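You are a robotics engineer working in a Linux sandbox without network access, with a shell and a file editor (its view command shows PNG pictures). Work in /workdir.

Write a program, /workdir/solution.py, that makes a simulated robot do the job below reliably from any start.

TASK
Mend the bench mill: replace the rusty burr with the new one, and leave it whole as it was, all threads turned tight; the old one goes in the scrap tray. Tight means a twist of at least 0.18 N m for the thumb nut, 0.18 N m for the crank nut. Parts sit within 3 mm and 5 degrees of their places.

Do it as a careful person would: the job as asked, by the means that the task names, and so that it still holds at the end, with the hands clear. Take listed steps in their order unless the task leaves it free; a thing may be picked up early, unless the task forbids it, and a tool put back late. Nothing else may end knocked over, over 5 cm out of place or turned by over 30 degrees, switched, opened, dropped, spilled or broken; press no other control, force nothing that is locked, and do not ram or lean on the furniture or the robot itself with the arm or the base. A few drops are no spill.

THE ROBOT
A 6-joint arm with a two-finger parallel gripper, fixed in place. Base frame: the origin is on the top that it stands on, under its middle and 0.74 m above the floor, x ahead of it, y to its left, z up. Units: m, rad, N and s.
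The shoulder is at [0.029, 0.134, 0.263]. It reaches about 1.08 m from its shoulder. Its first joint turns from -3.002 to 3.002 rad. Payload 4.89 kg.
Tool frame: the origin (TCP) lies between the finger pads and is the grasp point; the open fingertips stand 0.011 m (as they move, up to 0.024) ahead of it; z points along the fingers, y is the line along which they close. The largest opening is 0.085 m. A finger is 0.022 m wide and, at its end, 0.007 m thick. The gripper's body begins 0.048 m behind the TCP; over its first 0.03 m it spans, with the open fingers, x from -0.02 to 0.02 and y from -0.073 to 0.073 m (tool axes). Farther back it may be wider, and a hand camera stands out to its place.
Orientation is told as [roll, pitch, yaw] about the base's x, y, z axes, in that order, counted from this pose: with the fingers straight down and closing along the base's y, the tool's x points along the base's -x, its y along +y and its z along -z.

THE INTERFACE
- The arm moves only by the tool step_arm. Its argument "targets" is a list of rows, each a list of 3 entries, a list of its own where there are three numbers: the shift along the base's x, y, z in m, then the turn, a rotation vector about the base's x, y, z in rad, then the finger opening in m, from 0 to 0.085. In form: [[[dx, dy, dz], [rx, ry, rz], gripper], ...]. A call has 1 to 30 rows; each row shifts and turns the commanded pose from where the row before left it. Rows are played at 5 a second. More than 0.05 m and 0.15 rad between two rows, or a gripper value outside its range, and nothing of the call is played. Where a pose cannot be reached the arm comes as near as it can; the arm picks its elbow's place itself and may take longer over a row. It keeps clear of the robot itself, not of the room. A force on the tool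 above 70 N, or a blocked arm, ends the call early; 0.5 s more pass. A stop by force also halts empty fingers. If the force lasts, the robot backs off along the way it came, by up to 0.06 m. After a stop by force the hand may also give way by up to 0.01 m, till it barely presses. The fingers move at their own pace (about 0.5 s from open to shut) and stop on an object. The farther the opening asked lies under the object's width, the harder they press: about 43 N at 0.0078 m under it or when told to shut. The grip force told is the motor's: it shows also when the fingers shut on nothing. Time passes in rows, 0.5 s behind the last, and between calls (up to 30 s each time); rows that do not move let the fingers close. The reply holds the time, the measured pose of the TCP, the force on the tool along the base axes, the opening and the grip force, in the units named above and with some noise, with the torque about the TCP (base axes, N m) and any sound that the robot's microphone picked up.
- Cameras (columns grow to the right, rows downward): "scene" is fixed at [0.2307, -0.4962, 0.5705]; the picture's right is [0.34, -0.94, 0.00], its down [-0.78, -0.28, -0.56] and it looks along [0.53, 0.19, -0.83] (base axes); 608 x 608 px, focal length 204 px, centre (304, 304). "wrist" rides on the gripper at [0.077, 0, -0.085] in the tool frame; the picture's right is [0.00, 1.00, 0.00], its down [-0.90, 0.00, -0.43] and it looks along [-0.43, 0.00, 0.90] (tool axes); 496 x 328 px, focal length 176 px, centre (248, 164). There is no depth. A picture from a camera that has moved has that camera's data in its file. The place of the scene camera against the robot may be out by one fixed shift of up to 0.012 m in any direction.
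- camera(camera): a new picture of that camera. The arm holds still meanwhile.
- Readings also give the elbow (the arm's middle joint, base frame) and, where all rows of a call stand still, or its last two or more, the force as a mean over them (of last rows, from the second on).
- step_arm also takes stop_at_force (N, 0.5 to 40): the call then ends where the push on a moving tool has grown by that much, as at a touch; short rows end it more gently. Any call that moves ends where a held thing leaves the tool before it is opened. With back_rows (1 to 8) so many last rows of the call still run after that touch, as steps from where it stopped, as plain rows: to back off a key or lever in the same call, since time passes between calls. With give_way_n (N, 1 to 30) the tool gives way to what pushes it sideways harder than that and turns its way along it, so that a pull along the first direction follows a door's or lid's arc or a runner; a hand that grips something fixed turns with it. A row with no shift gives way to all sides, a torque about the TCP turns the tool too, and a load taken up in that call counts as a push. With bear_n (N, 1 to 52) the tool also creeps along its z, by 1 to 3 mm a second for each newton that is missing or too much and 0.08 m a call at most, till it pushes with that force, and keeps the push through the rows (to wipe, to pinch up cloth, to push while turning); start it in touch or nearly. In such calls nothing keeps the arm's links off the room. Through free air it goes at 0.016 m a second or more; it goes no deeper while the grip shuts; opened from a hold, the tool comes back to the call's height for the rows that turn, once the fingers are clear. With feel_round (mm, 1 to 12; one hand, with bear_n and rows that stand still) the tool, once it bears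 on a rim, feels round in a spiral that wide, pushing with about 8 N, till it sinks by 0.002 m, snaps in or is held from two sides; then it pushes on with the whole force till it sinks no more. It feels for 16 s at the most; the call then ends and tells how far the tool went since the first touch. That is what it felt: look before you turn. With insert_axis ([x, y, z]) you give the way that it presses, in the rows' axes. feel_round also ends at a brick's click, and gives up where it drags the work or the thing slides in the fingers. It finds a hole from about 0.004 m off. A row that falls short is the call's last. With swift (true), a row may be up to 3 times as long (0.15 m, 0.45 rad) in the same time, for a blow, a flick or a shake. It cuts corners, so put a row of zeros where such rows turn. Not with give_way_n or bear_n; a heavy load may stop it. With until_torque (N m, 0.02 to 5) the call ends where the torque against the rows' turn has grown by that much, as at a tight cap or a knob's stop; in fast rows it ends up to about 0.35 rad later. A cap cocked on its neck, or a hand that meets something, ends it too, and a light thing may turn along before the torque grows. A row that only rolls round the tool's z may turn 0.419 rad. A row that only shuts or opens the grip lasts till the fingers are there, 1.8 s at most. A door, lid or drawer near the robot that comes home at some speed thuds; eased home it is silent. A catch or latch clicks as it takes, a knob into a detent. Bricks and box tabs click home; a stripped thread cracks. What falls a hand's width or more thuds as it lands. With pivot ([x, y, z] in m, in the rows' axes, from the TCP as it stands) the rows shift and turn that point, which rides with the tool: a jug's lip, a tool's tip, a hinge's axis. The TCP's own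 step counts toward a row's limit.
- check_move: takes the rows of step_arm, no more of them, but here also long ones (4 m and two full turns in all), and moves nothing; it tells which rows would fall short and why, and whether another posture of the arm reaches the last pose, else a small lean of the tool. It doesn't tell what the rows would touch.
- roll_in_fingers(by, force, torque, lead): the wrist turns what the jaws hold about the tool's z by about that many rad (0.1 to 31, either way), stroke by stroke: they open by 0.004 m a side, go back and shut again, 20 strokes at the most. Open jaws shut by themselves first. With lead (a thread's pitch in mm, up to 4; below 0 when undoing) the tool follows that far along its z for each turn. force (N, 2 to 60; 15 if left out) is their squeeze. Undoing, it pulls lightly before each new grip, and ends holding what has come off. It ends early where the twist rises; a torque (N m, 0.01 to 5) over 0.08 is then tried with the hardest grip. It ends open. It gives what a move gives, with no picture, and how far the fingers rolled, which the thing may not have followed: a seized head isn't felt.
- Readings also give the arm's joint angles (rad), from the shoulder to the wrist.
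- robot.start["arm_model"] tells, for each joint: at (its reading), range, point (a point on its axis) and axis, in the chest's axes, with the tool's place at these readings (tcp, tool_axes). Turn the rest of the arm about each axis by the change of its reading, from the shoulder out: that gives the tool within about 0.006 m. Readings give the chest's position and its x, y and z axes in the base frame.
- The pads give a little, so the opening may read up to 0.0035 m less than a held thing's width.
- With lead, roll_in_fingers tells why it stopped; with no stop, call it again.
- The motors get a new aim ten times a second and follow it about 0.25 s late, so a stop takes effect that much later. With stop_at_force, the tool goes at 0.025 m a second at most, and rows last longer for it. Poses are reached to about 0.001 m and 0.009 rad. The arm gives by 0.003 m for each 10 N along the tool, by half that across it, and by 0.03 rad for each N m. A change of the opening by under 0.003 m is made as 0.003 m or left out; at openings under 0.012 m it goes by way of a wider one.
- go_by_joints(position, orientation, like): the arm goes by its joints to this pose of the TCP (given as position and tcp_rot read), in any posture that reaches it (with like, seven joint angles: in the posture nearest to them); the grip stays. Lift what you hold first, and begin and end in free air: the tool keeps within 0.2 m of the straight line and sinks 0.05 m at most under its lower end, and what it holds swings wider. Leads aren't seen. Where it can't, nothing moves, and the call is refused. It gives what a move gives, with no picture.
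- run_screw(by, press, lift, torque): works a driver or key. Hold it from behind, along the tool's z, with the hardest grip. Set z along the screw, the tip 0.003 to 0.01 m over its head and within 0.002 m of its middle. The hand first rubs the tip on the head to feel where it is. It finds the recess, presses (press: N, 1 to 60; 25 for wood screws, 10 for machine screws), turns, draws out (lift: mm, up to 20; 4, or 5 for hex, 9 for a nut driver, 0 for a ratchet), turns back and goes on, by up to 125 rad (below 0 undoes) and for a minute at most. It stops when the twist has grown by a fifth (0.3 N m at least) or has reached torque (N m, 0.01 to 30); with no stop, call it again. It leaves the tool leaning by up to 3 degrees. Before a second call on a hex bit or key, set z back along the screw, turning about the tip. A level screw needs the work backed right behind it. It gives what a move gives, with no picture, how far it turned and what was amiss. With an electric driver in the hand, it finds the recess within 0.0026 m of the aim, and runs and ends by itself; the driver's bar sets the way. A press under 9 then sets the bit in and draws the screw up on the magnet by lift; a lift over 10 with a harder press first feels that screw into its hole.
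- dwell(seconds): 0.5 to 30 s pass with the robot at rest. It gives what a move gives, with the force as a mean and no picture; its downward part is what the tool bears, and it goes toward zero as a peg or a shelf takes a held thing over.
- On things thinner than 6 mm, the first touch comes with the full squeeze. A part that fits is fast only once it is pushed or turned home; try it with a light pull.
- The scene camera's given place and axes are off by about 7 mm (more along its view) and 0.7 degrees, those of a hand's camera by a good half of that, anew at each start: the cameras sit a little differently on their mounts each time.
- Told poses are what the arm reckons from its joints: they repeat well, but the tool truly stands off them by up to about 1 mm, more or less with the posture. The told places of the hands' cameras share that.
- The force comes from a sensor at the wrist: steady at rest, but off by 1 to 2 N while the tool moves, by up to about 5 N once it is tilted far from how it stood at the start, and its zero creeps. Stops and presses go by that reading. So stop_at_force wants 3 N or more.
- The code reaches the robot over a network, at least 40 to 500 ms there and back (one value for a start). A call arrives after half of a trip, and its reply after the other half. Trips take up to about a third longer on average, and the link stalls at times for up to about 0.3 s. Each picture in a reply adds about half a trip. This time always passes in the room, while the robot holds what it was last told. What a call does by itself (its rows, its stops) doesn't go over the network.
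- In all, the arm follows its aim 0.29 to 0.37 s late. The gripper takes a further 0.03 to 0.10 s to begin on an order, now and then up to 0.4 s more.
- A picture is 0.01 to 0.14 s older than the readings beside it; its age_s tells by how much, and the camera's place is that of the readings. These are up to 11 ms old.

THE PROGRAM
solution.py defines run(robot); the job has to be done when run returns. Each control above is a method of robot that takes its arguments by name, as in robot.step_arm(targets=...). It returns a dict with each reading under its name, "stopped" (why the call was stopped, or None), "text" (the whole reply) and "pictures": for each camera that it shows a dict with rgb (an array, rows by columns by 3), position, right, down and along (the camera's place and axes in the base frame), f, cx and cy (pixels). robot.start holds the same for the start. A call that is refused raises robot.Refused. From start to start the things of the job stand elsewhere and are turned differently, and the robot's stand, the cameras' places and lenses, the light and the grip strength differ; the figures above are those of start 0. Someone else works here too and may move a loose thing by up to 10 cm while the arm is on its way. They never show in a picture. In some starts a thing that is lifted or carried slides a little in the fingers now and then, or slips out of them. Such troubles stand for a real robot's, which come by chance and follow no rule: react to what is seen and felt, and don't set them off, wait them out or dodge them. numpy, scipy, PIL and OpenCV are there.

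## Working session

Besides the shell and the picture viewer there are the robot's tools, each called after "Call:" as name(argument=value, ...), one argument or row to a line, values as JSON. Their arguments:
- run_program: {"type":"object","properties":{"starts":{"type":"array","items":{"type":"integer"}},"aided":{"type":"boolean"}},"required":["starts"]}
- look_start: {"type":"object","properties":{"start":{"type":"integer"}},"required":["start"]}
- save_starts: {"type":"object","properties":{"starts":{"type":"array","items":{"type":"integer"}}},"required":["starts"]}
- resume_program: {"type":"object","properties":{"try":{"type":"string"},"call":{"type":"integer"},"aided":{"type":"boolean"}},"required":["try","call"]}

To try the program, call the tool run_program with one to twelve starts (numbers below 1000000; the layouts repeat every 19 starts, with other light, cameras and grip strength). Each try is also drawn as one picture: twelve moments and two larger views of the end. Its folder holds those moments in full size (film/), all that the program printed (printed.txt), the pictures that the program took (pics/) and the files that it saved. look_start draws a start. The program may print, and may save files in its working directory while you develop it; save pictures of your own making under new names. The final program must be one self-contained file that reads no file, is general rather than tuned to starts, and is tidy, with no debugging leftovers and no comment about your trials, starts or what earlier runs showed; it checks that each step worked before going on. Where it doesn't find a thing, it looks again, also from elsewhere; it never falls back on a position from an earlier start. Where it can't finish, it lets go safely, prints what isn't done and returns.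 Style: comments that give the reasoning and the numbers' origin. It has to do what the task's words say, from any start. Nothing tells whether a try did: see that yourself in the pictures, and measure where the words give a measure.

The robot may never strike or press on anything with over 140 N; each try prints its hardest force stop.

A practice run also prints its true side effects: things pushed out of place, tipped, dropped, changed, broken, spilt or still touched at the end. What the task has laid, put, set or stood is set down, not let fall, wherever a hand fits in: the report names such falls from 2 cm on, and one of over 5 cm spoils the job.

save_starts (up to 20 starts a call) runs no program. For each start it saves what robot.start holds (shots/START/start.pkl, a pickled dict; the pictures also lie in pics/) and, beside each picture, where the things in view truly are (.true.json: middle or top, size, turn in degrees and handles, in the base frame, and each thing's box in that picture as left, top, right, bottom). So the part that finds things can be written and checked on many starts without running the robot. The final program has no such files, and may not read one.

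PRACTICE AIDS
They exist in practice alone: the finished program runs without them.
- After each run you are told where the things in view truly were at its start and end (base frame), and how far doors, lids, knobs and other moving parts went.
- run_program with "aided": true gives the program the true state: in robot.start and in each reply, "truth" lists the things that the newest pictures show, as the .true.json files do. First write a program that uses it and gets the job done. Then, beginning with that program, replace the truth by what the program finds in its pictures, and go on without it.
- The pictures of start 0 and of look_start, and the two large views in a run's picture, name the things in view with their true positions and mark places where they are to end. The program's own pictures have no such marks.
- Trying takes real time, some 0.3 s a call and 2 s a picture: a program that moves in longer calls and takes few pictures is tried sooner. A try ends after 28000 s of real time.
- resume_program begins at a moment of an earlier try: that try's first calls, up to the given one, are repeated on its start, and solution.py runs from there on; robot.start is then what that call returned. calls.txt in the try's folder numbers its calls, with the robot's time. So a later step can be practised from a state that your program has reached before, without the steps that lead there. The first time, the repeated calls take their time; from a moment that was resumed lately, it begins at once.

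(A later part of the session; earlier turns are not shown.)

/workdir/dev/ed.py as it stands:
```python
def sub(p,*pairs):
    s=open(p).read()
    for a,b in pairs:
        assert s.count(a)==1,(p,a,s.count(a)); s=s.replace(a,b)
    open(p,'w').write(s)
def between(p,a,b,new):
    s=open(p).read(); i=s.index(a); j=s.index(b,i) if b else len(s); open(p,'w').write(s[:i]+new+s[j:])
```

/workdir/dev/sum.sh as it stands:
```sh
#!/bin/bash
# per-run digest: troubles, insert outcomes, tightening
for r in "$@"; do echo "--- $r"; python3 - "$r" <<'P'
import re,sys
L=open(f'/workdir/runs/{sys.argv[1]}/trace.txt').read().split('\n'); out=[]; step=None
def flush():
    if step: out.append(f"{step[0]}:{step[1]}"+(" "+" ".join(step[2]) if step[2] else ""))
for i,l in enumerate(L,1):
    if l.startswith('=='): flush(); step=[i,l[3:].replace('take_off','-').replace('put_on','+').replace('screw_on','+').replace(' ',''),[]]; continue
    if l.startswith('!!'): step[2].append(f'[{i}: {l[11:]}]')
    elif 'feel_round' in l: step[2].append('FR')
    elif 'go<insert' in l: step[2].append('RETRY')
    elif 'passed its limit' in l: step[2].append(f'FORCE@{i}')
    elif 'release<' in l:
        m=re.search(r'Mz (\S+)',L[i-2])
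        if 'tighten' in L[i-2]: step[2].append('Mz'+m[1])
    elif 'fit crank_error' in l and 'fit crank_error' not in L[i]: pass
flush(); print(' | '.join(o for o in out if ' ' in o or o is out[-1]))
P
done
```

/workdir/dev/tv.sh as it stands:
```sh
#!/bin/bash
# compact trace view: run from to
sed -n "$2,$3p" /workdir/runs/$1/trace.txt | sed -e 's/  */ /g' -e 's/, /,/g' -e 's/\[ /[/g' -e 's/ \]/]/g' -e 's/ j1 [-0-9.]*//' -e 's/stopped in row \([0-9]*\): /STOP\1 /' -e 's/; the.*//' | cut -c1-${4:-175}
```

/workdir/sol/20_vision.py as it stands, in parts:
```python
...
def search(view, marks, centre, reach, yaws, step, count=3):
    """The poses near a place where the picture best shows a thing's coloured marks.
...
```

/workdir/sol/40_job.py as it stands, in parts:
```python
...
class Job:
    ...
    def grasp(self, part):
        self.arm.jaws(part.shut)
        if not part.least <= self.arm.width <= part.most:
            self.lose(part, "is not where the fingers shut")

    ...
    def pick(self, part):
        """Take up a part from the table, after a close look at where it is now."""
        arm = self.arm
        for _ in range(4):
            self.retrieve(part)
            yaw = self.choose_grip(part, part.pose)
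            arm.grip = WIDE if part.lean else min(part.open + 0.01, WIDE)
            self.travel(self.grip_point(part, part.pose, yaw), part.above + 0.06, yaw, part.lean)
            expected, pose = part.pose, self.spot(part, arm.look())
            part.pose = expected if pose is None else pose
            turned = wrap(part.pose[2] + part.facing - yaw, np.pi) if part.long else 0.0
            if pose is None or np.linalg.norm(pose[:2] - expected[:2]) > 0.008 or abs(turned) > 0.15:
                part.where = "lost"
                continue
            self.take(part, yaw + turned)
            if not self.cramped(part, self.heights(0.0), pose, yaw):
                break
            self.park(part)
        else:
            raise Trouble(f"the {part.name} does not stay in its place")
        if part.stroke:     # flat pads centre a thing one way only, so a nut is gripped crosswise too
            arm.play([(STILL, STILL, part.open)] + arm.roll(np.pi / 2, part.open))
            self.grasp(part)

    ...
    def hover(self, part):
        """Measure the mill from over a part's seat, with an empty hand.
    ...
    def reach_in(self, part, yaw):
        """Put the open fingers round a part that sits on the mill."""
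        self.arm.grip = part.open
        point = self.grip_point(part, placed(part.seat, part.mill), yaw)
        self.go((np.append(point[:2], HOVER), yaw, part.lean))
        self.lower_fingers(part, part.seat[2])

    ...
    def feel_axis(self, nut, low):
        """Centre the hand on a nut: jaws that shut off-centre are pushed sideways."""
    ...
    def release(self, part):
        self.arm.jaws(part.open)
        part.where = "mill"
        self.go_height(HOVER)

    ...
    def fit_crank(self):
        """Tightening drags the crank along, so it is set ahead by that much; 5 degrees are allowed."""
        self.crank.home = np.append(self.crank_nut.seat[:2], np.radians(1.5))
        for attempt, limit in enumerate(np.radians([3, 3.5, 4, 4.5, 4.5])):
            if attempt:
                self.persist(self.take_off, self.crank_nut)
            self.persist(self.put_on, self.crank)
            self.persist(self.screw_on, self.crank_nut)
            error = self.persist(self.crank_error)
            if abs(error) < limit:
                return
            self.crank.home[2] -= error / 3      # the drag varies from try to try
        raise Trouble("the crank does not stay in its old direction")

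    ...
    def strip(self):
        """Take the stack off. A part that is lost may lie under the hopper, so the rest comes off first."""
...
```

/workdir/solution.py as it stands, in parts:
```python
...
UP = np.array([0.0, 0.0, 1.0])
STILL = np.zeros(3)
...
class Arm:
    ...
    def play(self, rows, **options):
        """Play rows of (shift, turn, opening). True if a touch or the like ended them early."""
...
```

View /workdir/runs/038_start8/film.png

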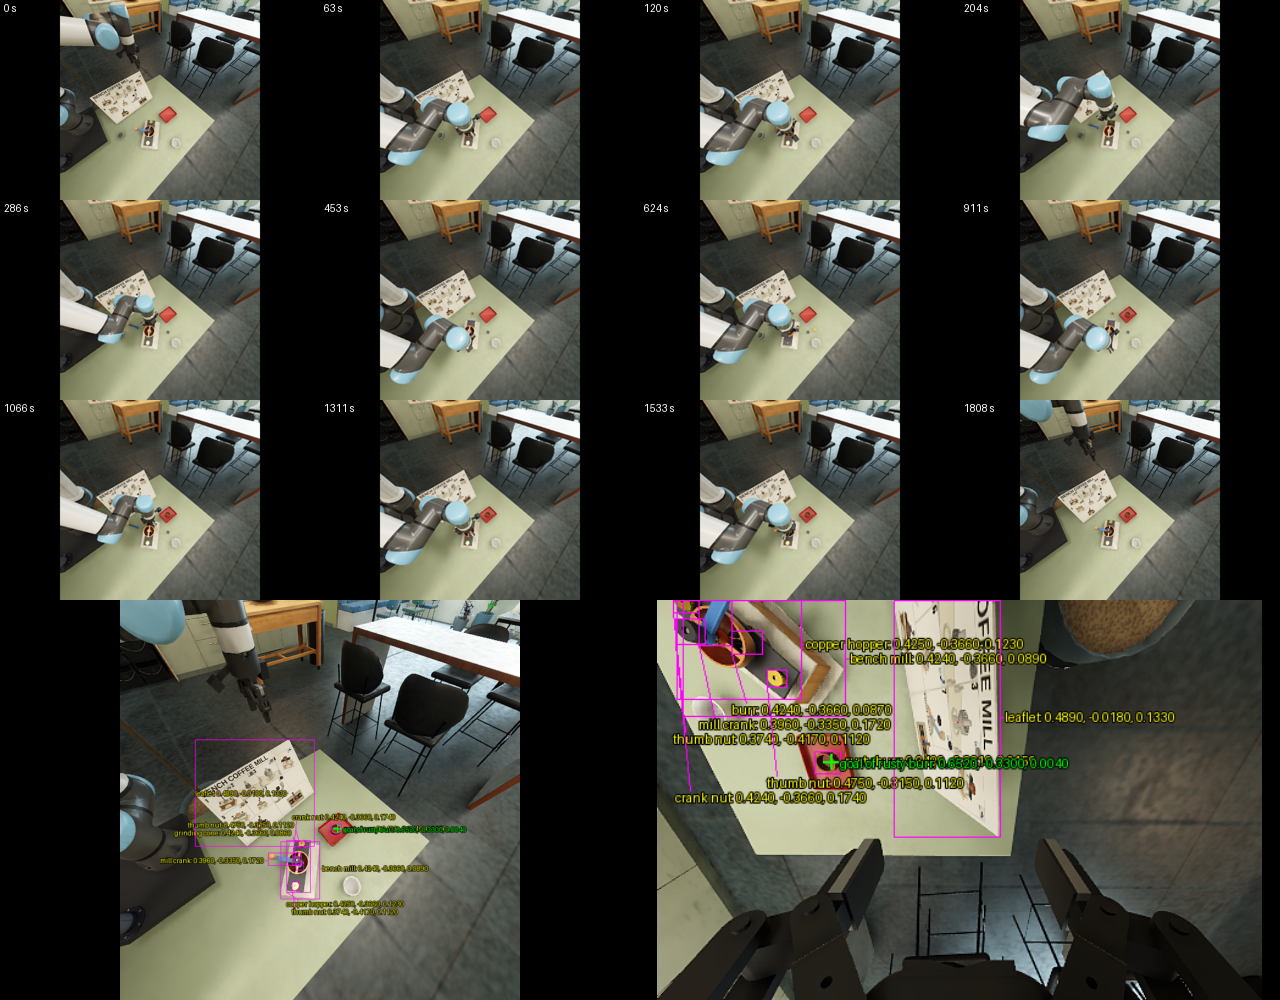

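```bash
cd /workdir; grep -n -E "^==|set_down<|'mill crank'" runs/038_start8/trace.txt | sed -e 's/  */ /g' | sed -E "s/.*(#[0-9]+) PIC.*('mill crank', \[[^]]*\], [-0-9.]*).*/\1 \2/" | cut -c1-110 | head -60; grep -h "fit crank_error" runs/038_start8/trace.txt | cut -c1-120; python3 - <<'E'
import re,glob
# how often, and what, was moved by someone else: finds that were not preceded by a slip
for r in sorted(glob.glob('/workdir/runs/03[128]_*'))+sorted(glob.glob('/workdir/runs/02[35]_*')):
    step='';out=[];tr=False
    for l in open(r+'/trace.txt'):
        if l.startswith('=='): step=l[3:].strip(); tr=False
        if l.startswith('!!'): tr=True
        if ('PIC circle_over' in l or 'PIC examine' in l) and not tr and step not in out: out.append(step)
    print(r.split('/')[-1],out,end='; ')
E
```

```text
1:== survey
#2 'mill crank', [0.396, -0.338, 0.172], 135.0
53:== take_off crank nut
88:#53 165.9 set_down<park [ 546.4 -447.5 26.3] [0.0, -0.002, 0.105] F [-0.2, -0.1, 0.0] Mz 0.03 w 0.0403 j1 -
90:== take_off crank
#56 'mill crank', [0.394, -0.338, 0.168], 137.0
101:#65 195.5 set_down<park [ 366.1 -247.3 25.6] [0.002, 0.002, -1.028] F [-0.1, 0.1, 0.5] Mz 0.01 w 0.038 j1 
103:== take_off thumb nut
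#68 'mill crank', [0.344, -0.213, 0.019], 123.0
171:#134 395.9 set_down<park [ 546.4 -226.8 27.6] [-0.007, -0.003, -1.733] F [-0.2, -0.1, 0.1] Mz 0.03 w 0.039
173:== take_off thumb nut
242:#204 602.1 set_down<park [ 606.2 -468. 27.5] [0.007, 0.003, -1.942] F [-0.3, -0.1, 0.7] Mz 0.03 w 0.0396 j
244:== take_off hopper
264:#218 637.2 set_down<park [ 746.9 -487. 49.7] [-0.002, 0.002, -0.255] F [-0.6, 0.1, 0.4] Mz 0.03 w 0.0851 j
266:== take_off crank nut
267:== take_off crank
268:== take_off thumb nut
269:== take_off thumb nut
270:== take_off hopper
271:== scrap rusty burr
294:#235 680.5 set_down<scrap [ 650.8 -334.4 36. ] [0.002, 0.63, -1.236] F [-0.1, -0.7, 0.0] Mz -0.03 w 0.0655
299:== put_on new burr
333:== put_on hopper
365:== screw_on thumb nut
460:== screw_on thumb nut
554:== put_on crank
#439 'mill crank', [0.393, -0.337, 0.213], 136.0
584:== screw_on crank nut
#445 'mill crank', [0.392, -0.337, 0.168], 139.0
658:== crank_error
#503 'mill crank', [0.393, -0.339, 0.172], 138.0
668:== take_off crank nut
709:#545 1520.0 set_down<park [ 546.5 -447.9 26.7] [0.004, -0.003, 0.112] F [-0.2, 0.3, 0.6] Mz 0.01 w 0.04 j1
711:== put_on crank
#548 'mill crank', [0.39, -0.339, 0.168], 143.0
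722:#557 1549.3 set_down<park [ 326.1 -286.4 25.5] [0.0, 0.009, -1.178] F [-0.5, 0.4, 0.8] Mz 0.01 w 0.0376 j1
#560 'mill crank', [0.304, -0.251, 0.019], 122.0
898:#584 1625.7 set_down<park [ 305. -233.1 34.6] [-0.002, 0.309, -1.675] F [-0.4, -0.2, 0.5] Mz -0.03 w 0.051
#588 'mill crank', [0.282, -0.263, 0.019], 56.0
#593 'mill crank', [0.394, -0.337, 0.213], 137.0
926:== screw_on crank nut
#599 'mill crank', [0.393, -0.336, 0.168], 135.0
988:== crank_error
#645 'mill crank', [0.396, -0.335, 0.172], 132.0
998:== scrap rusty burr
1002:== withdraw
   fit crank_error<persist [ 424.6 -366.    45.4] -> [ 424.14 -365.25   49.19] 0.63 
   fit crank_error<persist [ 424.6 -366.    40.4] -> [ 424.04 -365.35   41.62] 0.38 
   fit crank_error<persist [ 424.6 -366.    50.4] -> [ 424.13 -365.25   49.17] 0.62 
   fit crank_error<persist [ 424.6 -366.    35.4] -> [ 424.34 -364.96   36.47] 0.45 
   fit crank_error<persist [ 424.6 -366.    55.4] -> [ 424.15 -365.24   49.25] 0.59 
   fit crank_error<persist [ 424.6 -366.    45.4] -> [ 423.65 -366.09   42.07] 0.59 
   fit crank_error<persist [ 424.6 -366.    40.4] -> [ 423.69 -366.08   42.19] 0.61 
   fit crank_error<persist [ 424.6 -366.    50.4] -> [ 423.67 -366.06   42.15] 0.59 
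   fit crank_error<persist [ 424.6 -366.    35.4] -> [ 422.95 -366.77   40.06] 0.58 
   fit crank_error<persist [ 424.6 -366.    55.4] -> [ 423.49 -366.41   55.61] 0.46 
031_start200 []; 031_start201 []; 031_start202 []; 031_start203 []; 031_start204 []; 031_start205 ['put_on hopper']; 031_start206 []; 031_start207 []; 031_start208 ['put_on crank']; 031_start209 []; 032_start201 ['put_on crank']; 032_start202 []; 032_start203 ['take_off hopper']; 032_start204 []; 032_start206 []; 032_start8 []; 038_start20 []; 038_start203 []; 038_start27 []; 038_start8 ['put_on crank']; 023_start100 []; 023_start101 []; 023_start102 []; 023_start105 []; 025_start105 []; 025_start106 []; 
```

```bash
cd /workdir; dev/tv.sh 038_start8 722 926 190 | grep -v -E "examine|candidates" | head -60; python3 - <<'E'
import re,glob,numpy as np
rows=[]
for r in sorted(glob.glob('/workdir/runs/0[23]*_*')):
    try: L=open(r+'/trace.txt').read().split('\n')
    except OSError: continue
    mill=crank=None
    for i,l in enumerate(L):
        m=re.search(r"\('bench mill', \[.*?\], (\S+),",l); mill=float(m[1]) if m else mill
        m=re.search(r"\('mill crank', \[.*?\], (\S+),",l); crank=float(m[1]) if m else crank
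        if 'fit hover<crank_error' in l: hv=float(re.search(r'-> \[\s*\S+\s+\S+\s+([-\d.]+)',l)[1])
        if 'fit crank_error' in l and 'fit crank_error' not in L[i+1]:
            c=[(float(re.search(r'\] ([\d.]+) *$',x)[1]),float(re.search(r'-> \[\s*\S+\s+\S+\s+([-\d.]+)',x)[1])) for x in L[i-4:i+1] if 'fit crank_error' in x]
            a,y=max(c); rows.append((r[-12:].strip('/s'),round((y-hv+180)%360-180,1),a,None if crank is None else (crank-mill-90+180)%360-180))
print([(m,a,t) for r,m,a,t in rows])
e=np.array([r[1] for r in rows]); print(len(e),e.mean(),e.std())
d=np.array([r[1]-r[3] for r in rows if r[3] is not None]); print(len(d),d.mean(),d.std())
E
```

```text
#557 1549.3 set_down<park [326.1 -286.4 25.5] [0.0,0.009,-1.178] F [-0.5,0.4,0.8] Mz 0.01 w 0.0376 
#558 1550.8 go<go_height [326.4 -286.2 76.3] [0.0,0.004,-1.178] F [-0.6,0.2,-0.2] Mz -0.02 w 0.0376 
#559 1554.1 go<travel [424. -365.9 250.2] [-0.006,-0.004,-0.778] F [-0.8,0.2,0.4] Mz 0.01 w 0.0851 
#560 PIC hover<put_on ('mill crank',[0.304,-0.251,0.019],122.0,0)
 fit hover<put_on [424.4 -365.9 45.3] -> [424.33 -365.76 45.43] 0.93 
#562 1559.0 go<travel [325.8 -287.5 86.7] [-0.002,-0.002,-1.178] F [-0.1,0.2,0.6] Mz 0.01 w 0.0484 
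#563 PIC pick<put_on
 search sightings<spot [(1.0,[324.0,-289.0,28.0]),(0.67,[302.0,-293.0,13.0])]
 fit spot<pick [326.3 -287.4 22.5] -> [326.18 -287.15 20.26] 0.63 
 fit spot<pick [329.3 -287.4 22.5] -> [326.15 -287.15 17.57] 0.64 
 fit spot<pick [327.8 -284.8 22.5] -> [326.16 -287.16 18.24] 0.66 
 fit spot<pick [324.8 -284.8 22.5] -> [326.19 -287.13 31.48] 0.82 
 fit spot<pick [323.3 -287.4 22.5] -> [326.14 -287.17 32.29] 0.92 
 fit spot<pick [324.8 -290. 22.5] -> [326.14 -287.17 32.29] 0.92 
 fit spot<pick [327.8 -290. 22.5] -> [326.17 -287.15 18.59] 0.64 
#564 1564.6 go<travel [391.8 -225.6 299.9] [-0.005,-0.009,-2.393] F [-0.4,0.2,0.5] Mz 0.01 w 0.0851 
#565 PIC look_at<lookouts
#567 1569.5 go<travel [284.2 -214.8 300.1] [-0.003,-0.004,2.979] F [0.1,0.0,0.5] Mz 0.01 w 0.0851 
#568 1576.6 feel_to<feel_to [283.9 -215.7 211.2] [-0.003,-0.004,2.979] F [-0.3,0.0,0.7] Mz 0.0 w 0.0851 stop_at_force 
#569 1580.9 feel_to<feel_to [283.8 -215.7 163.] [-0.003,-0.004,2.979] F [-0.5,0.0,0.7] Mz 0.01 w 0.0851 stop_at_force 
#571 1586.8 go<travel [283.9 -215.8 162.8] [-0.001,-0.005,-1.211] F [-0.1,0.2,0.9] Mz 0.02 w 0.0851 
#573 1592.6 go<travel [284.1 -215.7 163.] [0.0,-0.005,0.887] F [-0.3,0.2,0.1] Mz 0.0 w 0.0851 
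#576 1600.1 go<travel [285.7 -218.9 163.2] [-0.002,0.312,-0.522] F [0.4,0.7,0.0] Mz 0.01 w 0.0524 
#577 1606.6 feel_to<feel_to [286.1 -218.6 85.3] [0.0,0.312,-0.52] F [0.0,-0.2,-0.1] Mz -0.03 w 0.0524 stop_at_force 
#578 1611.0 feel_to<feel_to [285.8 -218.6 34.7] [0.0,0.312,-0.52] F [-0.3,0.2,-0.6] Mz -0.01 w 0.0524 stop_at_force 
#579 1612.7 grasp<take [285.8 -218.6 34.9] [0.0,0.312,-0.52] F [-0.7,0.1,0.8] Mz -0.05 w 0.0236 
#580 1615.2 feel_to<feel_to [285.6 -218.2 55.2] [0.0,0.312,-0.52] F [-0.1,0.1,-1.0] Mz -0.03 w 0.0236 stop_at_force 
#582 1619.8 go<travel [305.6 -233.6 79.6] [-0.002,0.307,-1.675] F [-0.3,0.3,-0.2] Mz -0.02 w 0.0236 
#583 1624.3 feel_to<feel_to [305.1 -233.1 34.7] [-0.002,0.309,-1.675] F [-0.4,0.2,0.9] Mz -0.03 w 0.0236 stop_at_force STOP18 the force on the tool changed by as much as was asked
#584 1625.7 set_down<park [305. -233.1 34.6] [-0.002,0.309,-1.675] F [-0.4,-0.2,0.5] Mz -0.03 w 0.0517 
#585 1627.2 go<go_height [305.3 -233.2 84.3] [-0.002,0.307,-1.675] F [-0.3,-0.2,-0.1] Mz -0.03 w 0.0517 
#587 1631.1 go<travel [259.5 -298. 86.6] [0.002,0.0,-2.159] F [-0.2,0.5,0.5] Mz 0.0 w 0.0475 
#588 PIC pick<put_on ('mill crank',[0.282,-0.263,0.019],56.0,0) ('leaflet',[0.488,-0.018,0.133],6.0,0)
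 search sightings<spot [(1.0,[261.0,-298.0,-34.0]),(0.6,[283.0,-306.0,-14.0])]
 fit spot<pick [259.1 -298.1 -33.7] -> [259. -298.02 -34.59] 0.92 
 fit spot<pick [262.1 -298.1 -33.7] -> [258.99 -298.03 -34.6] 0.92 
 fit spot<pick [260.6 -295.5 -33.7] -> [259. -298. -34.6] 0.92 
 fit spot<pick [257.6 -295.5 -33.7] -> [259. -298.01 -34.59] 0.92 
 fit spot<pick [256.1 -298.1 -33.7] -> [259. -298.02 -34.59] 0.92 
 fit spot<pick [257.6 -300.7 -33.7] -> [259. -298.02 -34.59] 0.92 
 fit spot<pick [260.6 -300.7 -33.7] -> [258.99 -298.02 -34.6] 0.92 
#589 1634.3 go<travel [259.6 -298.3 76.8] [0.002,0.0,-2.176] F [-0.6,0.3,0.3] Mz 0.0 w 0.0376 
#590 1638.8 feel_to<feel_to [259.6 -298.2 26.8] [0.002,0.0,-2.176] F [-0.3,0.2,0.4] Mz 0.01 w 0.0376 stop_at_force 
#591 1640.4 grasp<take [259.6 -298.1 26.9] [0.002,-0.002,-2.176] F [-0.3,-0.1,0.6] Mz 0.0 w 0.022 
#592 1645.5 go<travel [425.1 -366.1 221.1] [-0.002,-0.002,-0.778] F [-0.6,0.5,-0.6] Mz -0.01 w 0.022 
#593 PIC see_between_fingers<put_on ('mill crank',[0.394,-0.337,0.213],137.0,0) ('leaflet',[0.489,-0.018,0.133],6.0,0)
 fit see_between_fingers<put_on [424.4 -366.2 45.7] -> [425.52 -366.4 46.98] 0.90 
 fit see_between_fingers<put_on [427.4 -366.2 45.7] -> [425.51 -366.39 46.98] 0.92 
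 fit see_between_fingers<put_on [425.9 -363.6 45.7] -> [425.5 -366.38 46.98] 0.92 
 fit see_between_fingers<put_on [422.9 -363.6 45.7] -> [425.5 -366.38 46.97] 0.92 
 fit see_between_fingers<put_on [421.4 -366.2 45.7] -> [425.5 -366.38 46.98] 0.92 
 fit see_between_fingers<put_on [422.9 -368.8 45.7] -> [425.51 -366.38 46.99] 0.90 
 fit see_between_fingers<put_on [425.9 -368.8 45.7] -> [425.5 -366.37 46.99] 0.94 
#594 1648.5 go<travel [424.3 -365.6 221.9] [-0.002,-0.004,-0.806] F [-0.7,0.4,-0.6] Mz 0.0 w 0.022 
#595 1652.7 feel_to<feel_to [424.6 -366.2 180.7] [-0.002,-0.004,-0.806] F [-0.4,-0.1,0.8] Mz 0.03 w 0.022 stop_at_force STOP16 the force on the tool changed by as much as was asked
#596 1654.2 release<put_on [424.6 -366.1 180.6] [-0.002,-0.004,-0.806] F [-0.7,0.2,1.0] Mz 0.02 w 0.038 
#597 1655.7 go<go_height [424.5 -365.8 250.] [0.005,0.003,-0.806] F [-0.3,0.6,0.0] Mz -0.01 w 0.038 
== screw_on crank nut
[(-2.0, 0.61, -2.0), (3.2, 0.63, 3.0), (-2.4, 0.61, -1.0), (0.1, 0.59, -1.0), (-0.4, 0.63, None), (-1.5, 0.5, None), (0.5, 0.63, None), (-1.7, 0.58, None), (0.7, 0.57, 0.0), (0.9, 0.58, 0.0), (-1.3, 0.61, None), (-1.6, 0.57, None), (-0.7, 0.63, None), (0.3, 0.62, None), (0.5, 0.57, None), (4.1, 0.63, None), (-4.4, 0.61, None), (0.6, 0.63, None), (-1.1, 0.61, None), (-1.0, 0.67, -1.0), (-0.8, 0.58, -2.0), (-1.4, 0.62, -1.0), (-3.6, 0.48, -2.0), (1.9, 0.57, 3.0), (-0.5, 0.63, 0.0), (-0.2, 0.62, 1.0), (1.5, 0.61, 1.0), (-1.0, 0.54, -2.0), (3.9, 0.63, 3.0), (-3.1, 0.61, -3.0)]
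30 -0.35 1.9539276683985343
17 0.011764705882352925 0.8956642969729074
```

```bash
cd /workdir; python3 - <<'E'
exec(open('dev/ed.py').read())
sub('sol/40_job.py',
 ('''            if pose is None or np.linalg.norm(pose[:2] - expected[:2]) > 0.008 or abs(turned) > 0.15:
                part.where = "lost"
                continue
''','''            if pose is None or np.linalg.norm(pose[:2] - expected[:2]) > 0.008:
                part.where = "lost"
            if part.where == "lost" or abs(turned) > 0.15:
                continue
'''),
 ('''        """Tightening drags the crank along, so it is set ahead by that much; 5 degrees are allowed."""
''','''        """Tightening drags the crank along, so it is set ahead by that much."""
'''),
 ('''        for attempt, limit in enumerate(np.radians([3, 3.5, 4, 4.5, 4.5])):
''','''        for attempt in range(5):
'''),
 ('''            if abs(error) < limit:
''','''            if abs(error) < np.radians(4):      # 5 degrees are allowed, and the picture may be off by one
'''))
E
dev/build.sh; cat >> solution.py <<'E'
_run2=run
def run(robot):
    _run2(robot); s=_J['job']; arm=s.arm
    for nut in [*s.thumb_nuts,s.crank_nut]:
        low=s.hover(nut)-np.pi/4; s.reach_in(nut,low+np.pi/2); s.feel_axis(nut,low)
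        zero=np.mean([arm.robot.dwell(seconds=0.5)['moment'][2] for _ in range(4)]); s.grasp(nut); out=[]
        for _ in range(30):
            arm.play([(STILL,0.012*UP,nut.shut)]); out.append(round(float(zero-arm.twist),2))
        print('undo',nut.name,out); s.release(nut)
E
```

```text
1559 solution.py
```

Call:
run_program(
  starts=[105,207],
  aided=true,
)

```text
start 105: the program ran to its end; ended at 1568 s after 660 calls; force stops 0; side effects: none; picture: runs/039_start105/film.png
truly, at the start (base frame, m): bench mill middle [0.427, -0.364, 0.089], turned -25.0 degrees; grinding cone middle [0.427, -0.364, 0.086], turned -25.0 degrees; burr middle [0.212, -0.544, 0.011], turned -171.0 degrees; copper hopper middle [0.427, -0.364, 0.123], turned -25.0 degrees; mill crank middle [0.445, -0.325, 0.172], turned 65.0 degrees; thumb nut middle [0.362, -0.334, 0.112], turned -25.0 degrees; thumb nut middle [0.493, -0.394, 0.112], turned -25.0 degrees; crank nut middle [0.427, -0.364, 0.174], turned -25.0 degrees; rusty burr middle [0.427, -0.364, 0.087], turned -25.0 degrees; burr scrap top [0.652, -0.38, 0.004], turned 0.0 degrees
truly, at the end (base frame, m): bench mill middle [0.427, -0.363, 0.089], turned -25.0 degrees; grinding cone middle [0.427, -0.363, 0.086], turned -25.0 degrees; burr middle [0.427, -0.362, 0.087], turned 86.0 degrees; copper hopper middle [0.427, -0.362, 0.123], turned -25.0 degrees; mill crank middle [0.441, -0.323, 0.173], turned 71.0 degrees; thumb nut middle [0.362, -0.332, 0.112], turned 19.0 degrees; thumb nut middle [0.492, -0.393, 0.112], turned -14.0 degrees; crank nut middle [0.427, -0.363, 0.174], turned -122.0 degrees; rusty burr middle [0.651, -0.383, 0.015], turned -19.0 degrees; burr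 scrap top [0.652, -0.38, 0.004], turned 0.0 degrees; leaflet middle [0.499, -0.085, 0.133], turned 8.0 degrees; scrap tray middle [0.652, -0.38, 0.013], turned 0.0 degrees; white grounds cup middle [0.537, -0.595, 0.019], turned -14.0 degrees
Trouble: the fingers met something on the way down to the new burr.
The mill has its new burr and is whole again; the rusty burr is in the tray.
sim end 1368.7
undo thumb nut [0.14, 0.38, 0.36, 0.38, 0.37, 0.36, 0.33, 0.36, 0.35, 0.34, 0.32, 0.32, 0.2, 0.26, 0.23, 0.21, 0.25, 0.27, 0.25, 0.24, 0.19, 0.06, 0.19, 0.17, 0.18, 0.18, 0.07, 0.12, 0.11, 0.13]
undo thumb nut [0.08, 0.25, 0.24, 0.22, 0.12, 0.19, 0.14, 0.17, 0.16, 0.17, 0.14, 0.12, 0.1, 0.04, 0.09, 0.07, 0.06, 0.04, 0.0, 0.02, -0.01, -0.08, -0.07, -0.12, 0.01, 0.02, 0.09, 0.12, 0.2, 0.29]
undo crank nut [0.29, 0.32, 0.35, 0.33, 0.33, 0.21, 0.29, 0.17, 0.24, 0.27, 0.27, 0.27, 0.14, 0.1, 0.21, 0.21, 0.2, 0.12, 0.09, 0.18, 0.12, 0.12, 0.12, 0.08, 0.09, 0.1, 0.03, 0.08, 0.03, 0.06]

start 207: the program ran to its end; ended at 1947 s after 865 calls; force stops 0; side effects: none; picture: runs/039_start207/film.png
truly, at the start (base frame, m): bench mill middle [0.41, -0.4, 0.089], turned -33.0 degrees; grinding cone middle [0.41, -0.4, 0.086], turned -33.0 degrees; burr middle [0.205, -0.38, 0.011], turned 43.0 degrees; copper hopper middle [0.41, -0.4, 0.123], turned -33.0 degrees; mill crank middle [0.433, -0.365, 0.173], turned 57.0 degrees; thumb nut middle [0.35, -0.361, 0.112], turned -33.0 degrees; thumb nut middle [0.471, -0.439, 0.112], turned -33.0 degrees; crank nut middle [0.41, -0.4, 0.174], turned -33.0 degrees; rusty burr middle [0.41, -0.4, 0.087], turned -33.0 degrees; burr scrap top [0.652, -0.38, 0.004], turned 0.0 degrees; leaflet middle [0.52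, -0.094, 0.133], turned 20.0 degrees; white grounds cup middle [0.537, -0.595, 0.019], turned -14.0 degrees; scrap tray middle [0.652, -0.38, 0.013], turned 0.0 degrees
truly, at the end (base frame, m): bench mill middle [0.41, -0.399, 0.089], turned -33.0 degrees; grinding cone middle [0.41, -0.399, 0.086], turned -33.0 degrees; burr middle [0.41, -0.399, 0.087], turned -32.0 degrees; copper hopper middle [0.41, -0.398, 0.123], turned -33.0 degrees; mill crank middle [0.43, -0.362, 0.173], turned 62.0 degrees; thumb nut middle [0.35, -0.36, 0.112], turned -36.0 degrees; thumb nut middle [0.471, -0.438, 0.112], turned 22.0 degrees; crank nut middle [0.41, -0.399, 0.174], turned -52.0 degrees; rusty burr middle [0.65, -0.378, 0.015], turned -38.0 degrees; burr scrap top [0.652, -0.38, 0.004], turned 0.0 degrees; white grounds cup middle [0.537, -0.595, 0.019], turned -14.0 degrees; scrap tray middle [0.652, -0.38, 0.013], turned 0.0 degrees; leaflet middle [0.52, -0.094, 0.133], turned 20.0 degrees
Trouble: the thumb nut slipped out of the fingers.
Trouble: the thumb nut lies nowhere loose, so it has dropped onto its post.
Trouble: the rusty burr slipped out of the fingers.
Trouble: the rusty burr lies nowhere loose, so it has dropped onto its post.
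The mill has its new burr and is whole again; the rusty burr is in the tray.
sim end 1774.5
undo thumb nut [0.3, 0.3, 0.29, 0.3, 0.24, 0.23, 0.27, 0.29, 0.19, 0.25, 0.25, 0.24, 0.2, 0.18, 0.17, 0.21, 0.21, 0.21, 0.15, 0.16, 0.18, 0.16, 0.15, 0.14, 0.08, 0.11, 0.07, 0.02, 0.04, 0.06]
undo thumb nut [0.12, 0.29, 0.34, 0.41, 0.3, 0.21, 0.36, 0.18, 0.28, 0.27, 0.3, 0.26, 0.18, 0.18, 0.2, 0.26, 0.15, 0.17, 0.11, 0.2, 0.18, 0.18, 0.15, 0.15, 0.08, 0.18, 0.15, 0.14, 0.06, 0.11]
undo crank nut [0.36, 0.33, 0.31, 0.31, 0.29, 0.32, 0.26, 0.25, 0.2, 0.17, 0.21, 0.22, 0.2, 0.16, 0.16, 0.15, 0.15, 0.13, 0.11, 0.15, 0.05, 0.1, 0.09, 0.09, 0.07, 0.06, 0.09, 0.07, 0.06, 0.05]
```

```bash
cd /workdir; python3 - <<'E'
import re,glob,numpy as np
for r in sorted(glob.glob('/workdir/runs/03[89]_*')):
    v=[]
    for l in open(r+'/trace.txt'):
        m=re.search(r'go<\S+ \[.*?\] \[(\S+), (\S+), \S+\] F .* Mz (\S+) w 0.08',l)
        if m and abs(float(m[2]))<0.05: v.append(float(m[3]))
    v=np.array(v); print(r[-12:],len(v),v.mean().round(3),v.std().round(3),'thirds',[x.mean().round(3) for x in np.array_split(v,3)])
E
grep -n -E "tighten|release<screw" runs/039_start105/trace.txt | sed -e 's/  */ /g' | sed -E 's/\[[^]]*\] \[[^,]*, [^,]*, ([^]]*)\] F \[[^]]*\]/\1/; s/ j1.*//' | cut -c1-70 | head -40; grep -B3 -m1 "tighten" runs/039_start105/trace.txt | cut -c1-200; dev/sum.sh 039_start105 039_start207
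```

```text
/038_start20 24 -0.01 0.009 thirds [np.float64(-0.005), np.float64(-0.012), np.float64(-0.014)]
038_start203 25 -0.018 0.015 thirds [np.float64(-0.002), np.float64(-0.028), np.float64(-0.026)]
/038_start27 28 -0.002 0.011 thirds [np.float64(-0.005), np.float64(0.002), np.float64(-0.004)]
s/038_start8 37 0.01 0.012 thirds [np.float64(0.015), np.float64(0.013), np.float64(0.001)]
039_start105 31 -0.003 0.015 thirds [np.float64(-0.001), np.float64(-0.009), np.float64(0.001)]
039_start207 120 0.012 0.015 thirds [np.float64(0.011), np.float64(0.012), np.float64(0.013)]
607:#361 989.8 tighten<screw_down 0.126 Mz 0.18 w 0.024
608:#362 990.9 tighten<screw_down 0.075 Mz 0.21 w 0.024
609:#363 992.1 tighten<screw_down 0.028 Mz 0.3 w 0.024
610:#364 993.2 tighten<screw_down 0.024 Mz 0.13 w 0.024
611:#365 994.3 tighten<screw_down -0.019 Mz 0.32 w 0.024
612:#366 995.4 tighten<screw_down -0.024 Mz 0.23 w 0.024
613:#367 996.5 tighten<screw_down -0.066 Mz 0.41 w 0.024
614:#368 997.6 tighten<screw_down -0.072 Mz 0.21 w 0.024
615:#369 998.8 tighten<screw_down -0.113 Mz 0.44 w 0.024
616:#370 999.9 tighten<screw_down -0.122 Mz 0.39 w 0.024
617:#371 1001.2 release<screw_on -0.131 Mz 0.01 w 0.04
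698:#436 1164.7 tighten<screw_down -1.238 Mz 0.17 w 0.024
699:#437 1167.3 tighten<screw_down 0.354 Mz 0.01 w 0.0328
700:#438 1168.6 grasp<tighten 0.353 Mz -0.02 w 0.024
701:#439 1169.8 tighten<screw_down 0.307 Mz 0.18 w 0.024
702:#440 1170.9 tighten<screw_down 0.257 Mz 0.24 w 0.024
703:#441 1172.0 tighten<screw_down 0.211 Mz 0.23 w 0.024
704:#442 1173.1 tighten<screw_down 0.164 Mz 0.3 w 0.024
705:#443 1174.4 tighten<screw_down 0.115 Mz 0.4 w 0.024
706:#444 1175.5 tighten<screw_down 0.108 Mz 0.2 w 0.024
707:#445 1176.6 tighten<screw_down 0.068 Mz 0.4 w 0.024
708:#446 1177.7 tighten<screw_down 0.061 Mz 0.21 w 0.024
709:#447 1178.8 tighten<screw_down 0.019 Mz 0.51 w 0.024
710:#448 1179.9 tighten<screw_down 0.012 Mz 0.33 w 0.024
711:#449 1181.2 release<screw_on 0.001 Mz 0.01 w 0.04
793:#499 1332.8 tighten<screw_down 2.807 Mz 0.17 w 0.024
794:#500 1333.9 tighten<screw_down 2.76 Mz 0.18 w 0.024
795:#501 1335.1 tighten<screw_down 2.71 Mz 0.28 w 0.024
796:#502 1339.2 tighten<screw_down 1.15 Mz 0.01 w 0.0332
797:#503 1341.2 grasp<tighten 1.148 Mz -0.07 w 0.024
798:#504 1342.4 tighten<screw_down 1.117 Mz 0.34 w 0.024
799:#505 1343.5 tighten<screw_down 1.112 Mz 0.19 w 0.024
800:#506 1344.8 tighten<screw_down 1.065 Mz 0.45 w 0.024
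801:#507 1345.9 tighten<screw_down 1.058 Mz 0.17 w 0.024
802:#508 1347.0 tighten<screw_down 1.019 Mz 0.45 w 0.024
803:#509 1348.1 tighten<screw_down 1.014 Mz 0.29 w 0.024
804:#510 1350.3 release<screw_on 1.014 Mz 0.01 w 0.04
#358 983.9 screw_down<screw_on [ 361.4 -333.1  130.3] [0.002, 0.009, -1.211] F [-0.9, 4.1, 2.4] Mz 0.04 w 0.024 j1 -1.14 until_torque   
#359 986.9 screw_down<screw_on [ 361.2 -334.4  131.1] [-0.002, 0.004, 0.356] F [-0.5, -0.3, 0.9] Mz -0.01 w 0.0328 j1 -1.138    
#360 988.7 screw_down<screw_on [ 361.1 -333.8  131. ] [0.002, 0.003, 0.139] F [-0.2, 0.3, 1.0] Mz -0.12 w 0.024 j1 -1.138 until_torque stopped in row 5: the torque grew by the amount asked; the comman
#361 989.8 tighten<screw_down [ 361.  -333.8  131. ] [0.001, 0.003, 0.126] F [-0.5, 0.3, 0.4] Mz 0.18 w 0.024 j1 -1.138    
--- 039_start105
291:+newburr [310: the fingers met something on the way down to the new burr] | 523:+thumbnut Mz0.39 | 619:+thumbnut Mz0.33 | 746:+cranknut Mz0.29 | 820:withdraw
--- 039_start207
163:-thumbnut [228: the thumb nut slipped out of the fingers] [1855: the thumb nut lies nowhere loose, so it has dropped onto its post] | 1907:scraprustyburr [1929: the rusty burr slipped out of the fingers] [2568: the rusty burr lies nowhere loose, so it has dropped onto its post] | 2654:+thumbnut FR Mz0.35 | 2758:+thumbnut Mz0.32 | 2884:+cranknut Mz0.29 | 2959:withdraw
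```

```bash
cd /workdir; python3 - <<'E'
import re,glob,numpy as np
P=[];A=[];S=set()
for r in sorted(glob.glob('/workdir/runs/0[23]*_*')):
    try: L=open(r+'/trace.txt').read().split('\n')
    except OSError: continue
    cur=[]
    for l in L:
        if 'tighten<' in l: cur.append(float(re.search(r'Mz (\S+)',l)[1]))
        elif 'release<' in l and cur: P.append(max(cur)); A.append(len(cur)); cur=[]
        elif l.startswith('=='): cur=[]
P=np.array(P); print(len(P),np.percentile(P,[0,5,25,50,75,95,100]).round(2), np.percentile(A,[0,5,50,95,100]))
E
grep -l -i crack runs/*/trace.txt runs/*/calls.txt runs/*/printed.txt 2>/dev/null | head; grep -h -o -i -E "(thud|click|crack|clink|clatter)[a-z]*" runs/03[189]*/trace.txt | sort | uniq -c; dev/tv.sh 039_start207 222 232 200;  dev/tv.sh 039_start105 300 311 200 | grep -v "fit "
```

```text
89 [0.34 0.37 0.41 0.45 0.51 0.56 0.67] [ 3.   7.4 12.  25.6 46. ]
#190 507.2 on_thread<unscrew [350.7 -360.5 137.6] [-0.004,-0.009,0.22] F [2.4,1.6,-7.5] Mz 0.0 w 0.0255 
#191 511.9 unscrew<take_off [350.3 -361. 137.8] [0.002,-0.005,0.222] F [0.8,3.2,0.5] Mz 0.0 w 0.0255 
#192 512.9 on_thread<unscrew [350. -361.1 140.3] [0.002,-0.007,0.218] F [1.0,2.9,-1.4] Mz 0.0 w 0.0255 
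#193 514.2 feel_to<feel_to [349.8 -361.2 146.5] [0.0,-0.005,0.216] F [-0.2,0.8,-0.5] Mz 0.01 w 0.0255 stop_at_force 
#194 515.1 feel_to<feel_to [349.7 -361.1 144.4] [0.0,-0.005,0.216] F [-0.2,0.8,-0.6] Mz 0.03 w 0.0255 stop_at_force 
#195 516.1 go<go_height [350. -361.4 155.] [-0.002,-0.005,0.216] F [0.0,0.4,0.3] Mz -0.02 w 0.0163 
!! TROUBLE the thumb nut slipped out of the fingers
#196 517.2 recover<persist [350. -361.4 155.] [0.0,-0.005,0.216] F [0.1,0.5,0.2] Mz -0.02 w 0.0304 
#197 520.0 feel_to<feel_to [349.5 -361.8 184.7] [-0.002,-0.005,0.216] F [-0.2,0.1,-0.7] Mz 0.01 w 0.0304 stop_at_force 
#198 521.1 go<go_height [349.6 -361.5 250.1] [-0.002,-0.005,0.216] F [0.2,0.7,-0.4] Mz -0.01 w 0.0304 
#199 527.0 go<travel [419.7 -305.5 300.1] [-0.007,-0.005,-2.461] F [0.0,0.0,-0.7] Mz -0.01 w 0.0851 
#245 678.2 go<travel [214.8 -544.6 92.4] [-0.009,0.627,0.203] F [-0.1,-2.7,0.1] Mz -0.19 w 0.0648 
#246 680.1 feel_to<feel_to [214.8 -544.4 82.4] [-0.009,0.627,0.203] F [-0.2,-2.1,0.2] Mz -0.14 w 0.0648 stop_at_force 
#247 684.1 feel_to<feel_to [214.8 -544.4 40.3] [-0.009,0.627,0.201] F [-0.2,-2.4,-0.3] Mz -0.18 w 0.0648 stop_at_force STOP16 the force on the tool changed by as much as was asked
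!! TROUBLE the fingers met something on the way down to the new burr
#248 685.4 recover<persist [214.8 -544.5 40.4] [-0.009,0.627,0.203] F [-0.2,-2.2,-0.2] Mz -0.15 w 0.0788 
```

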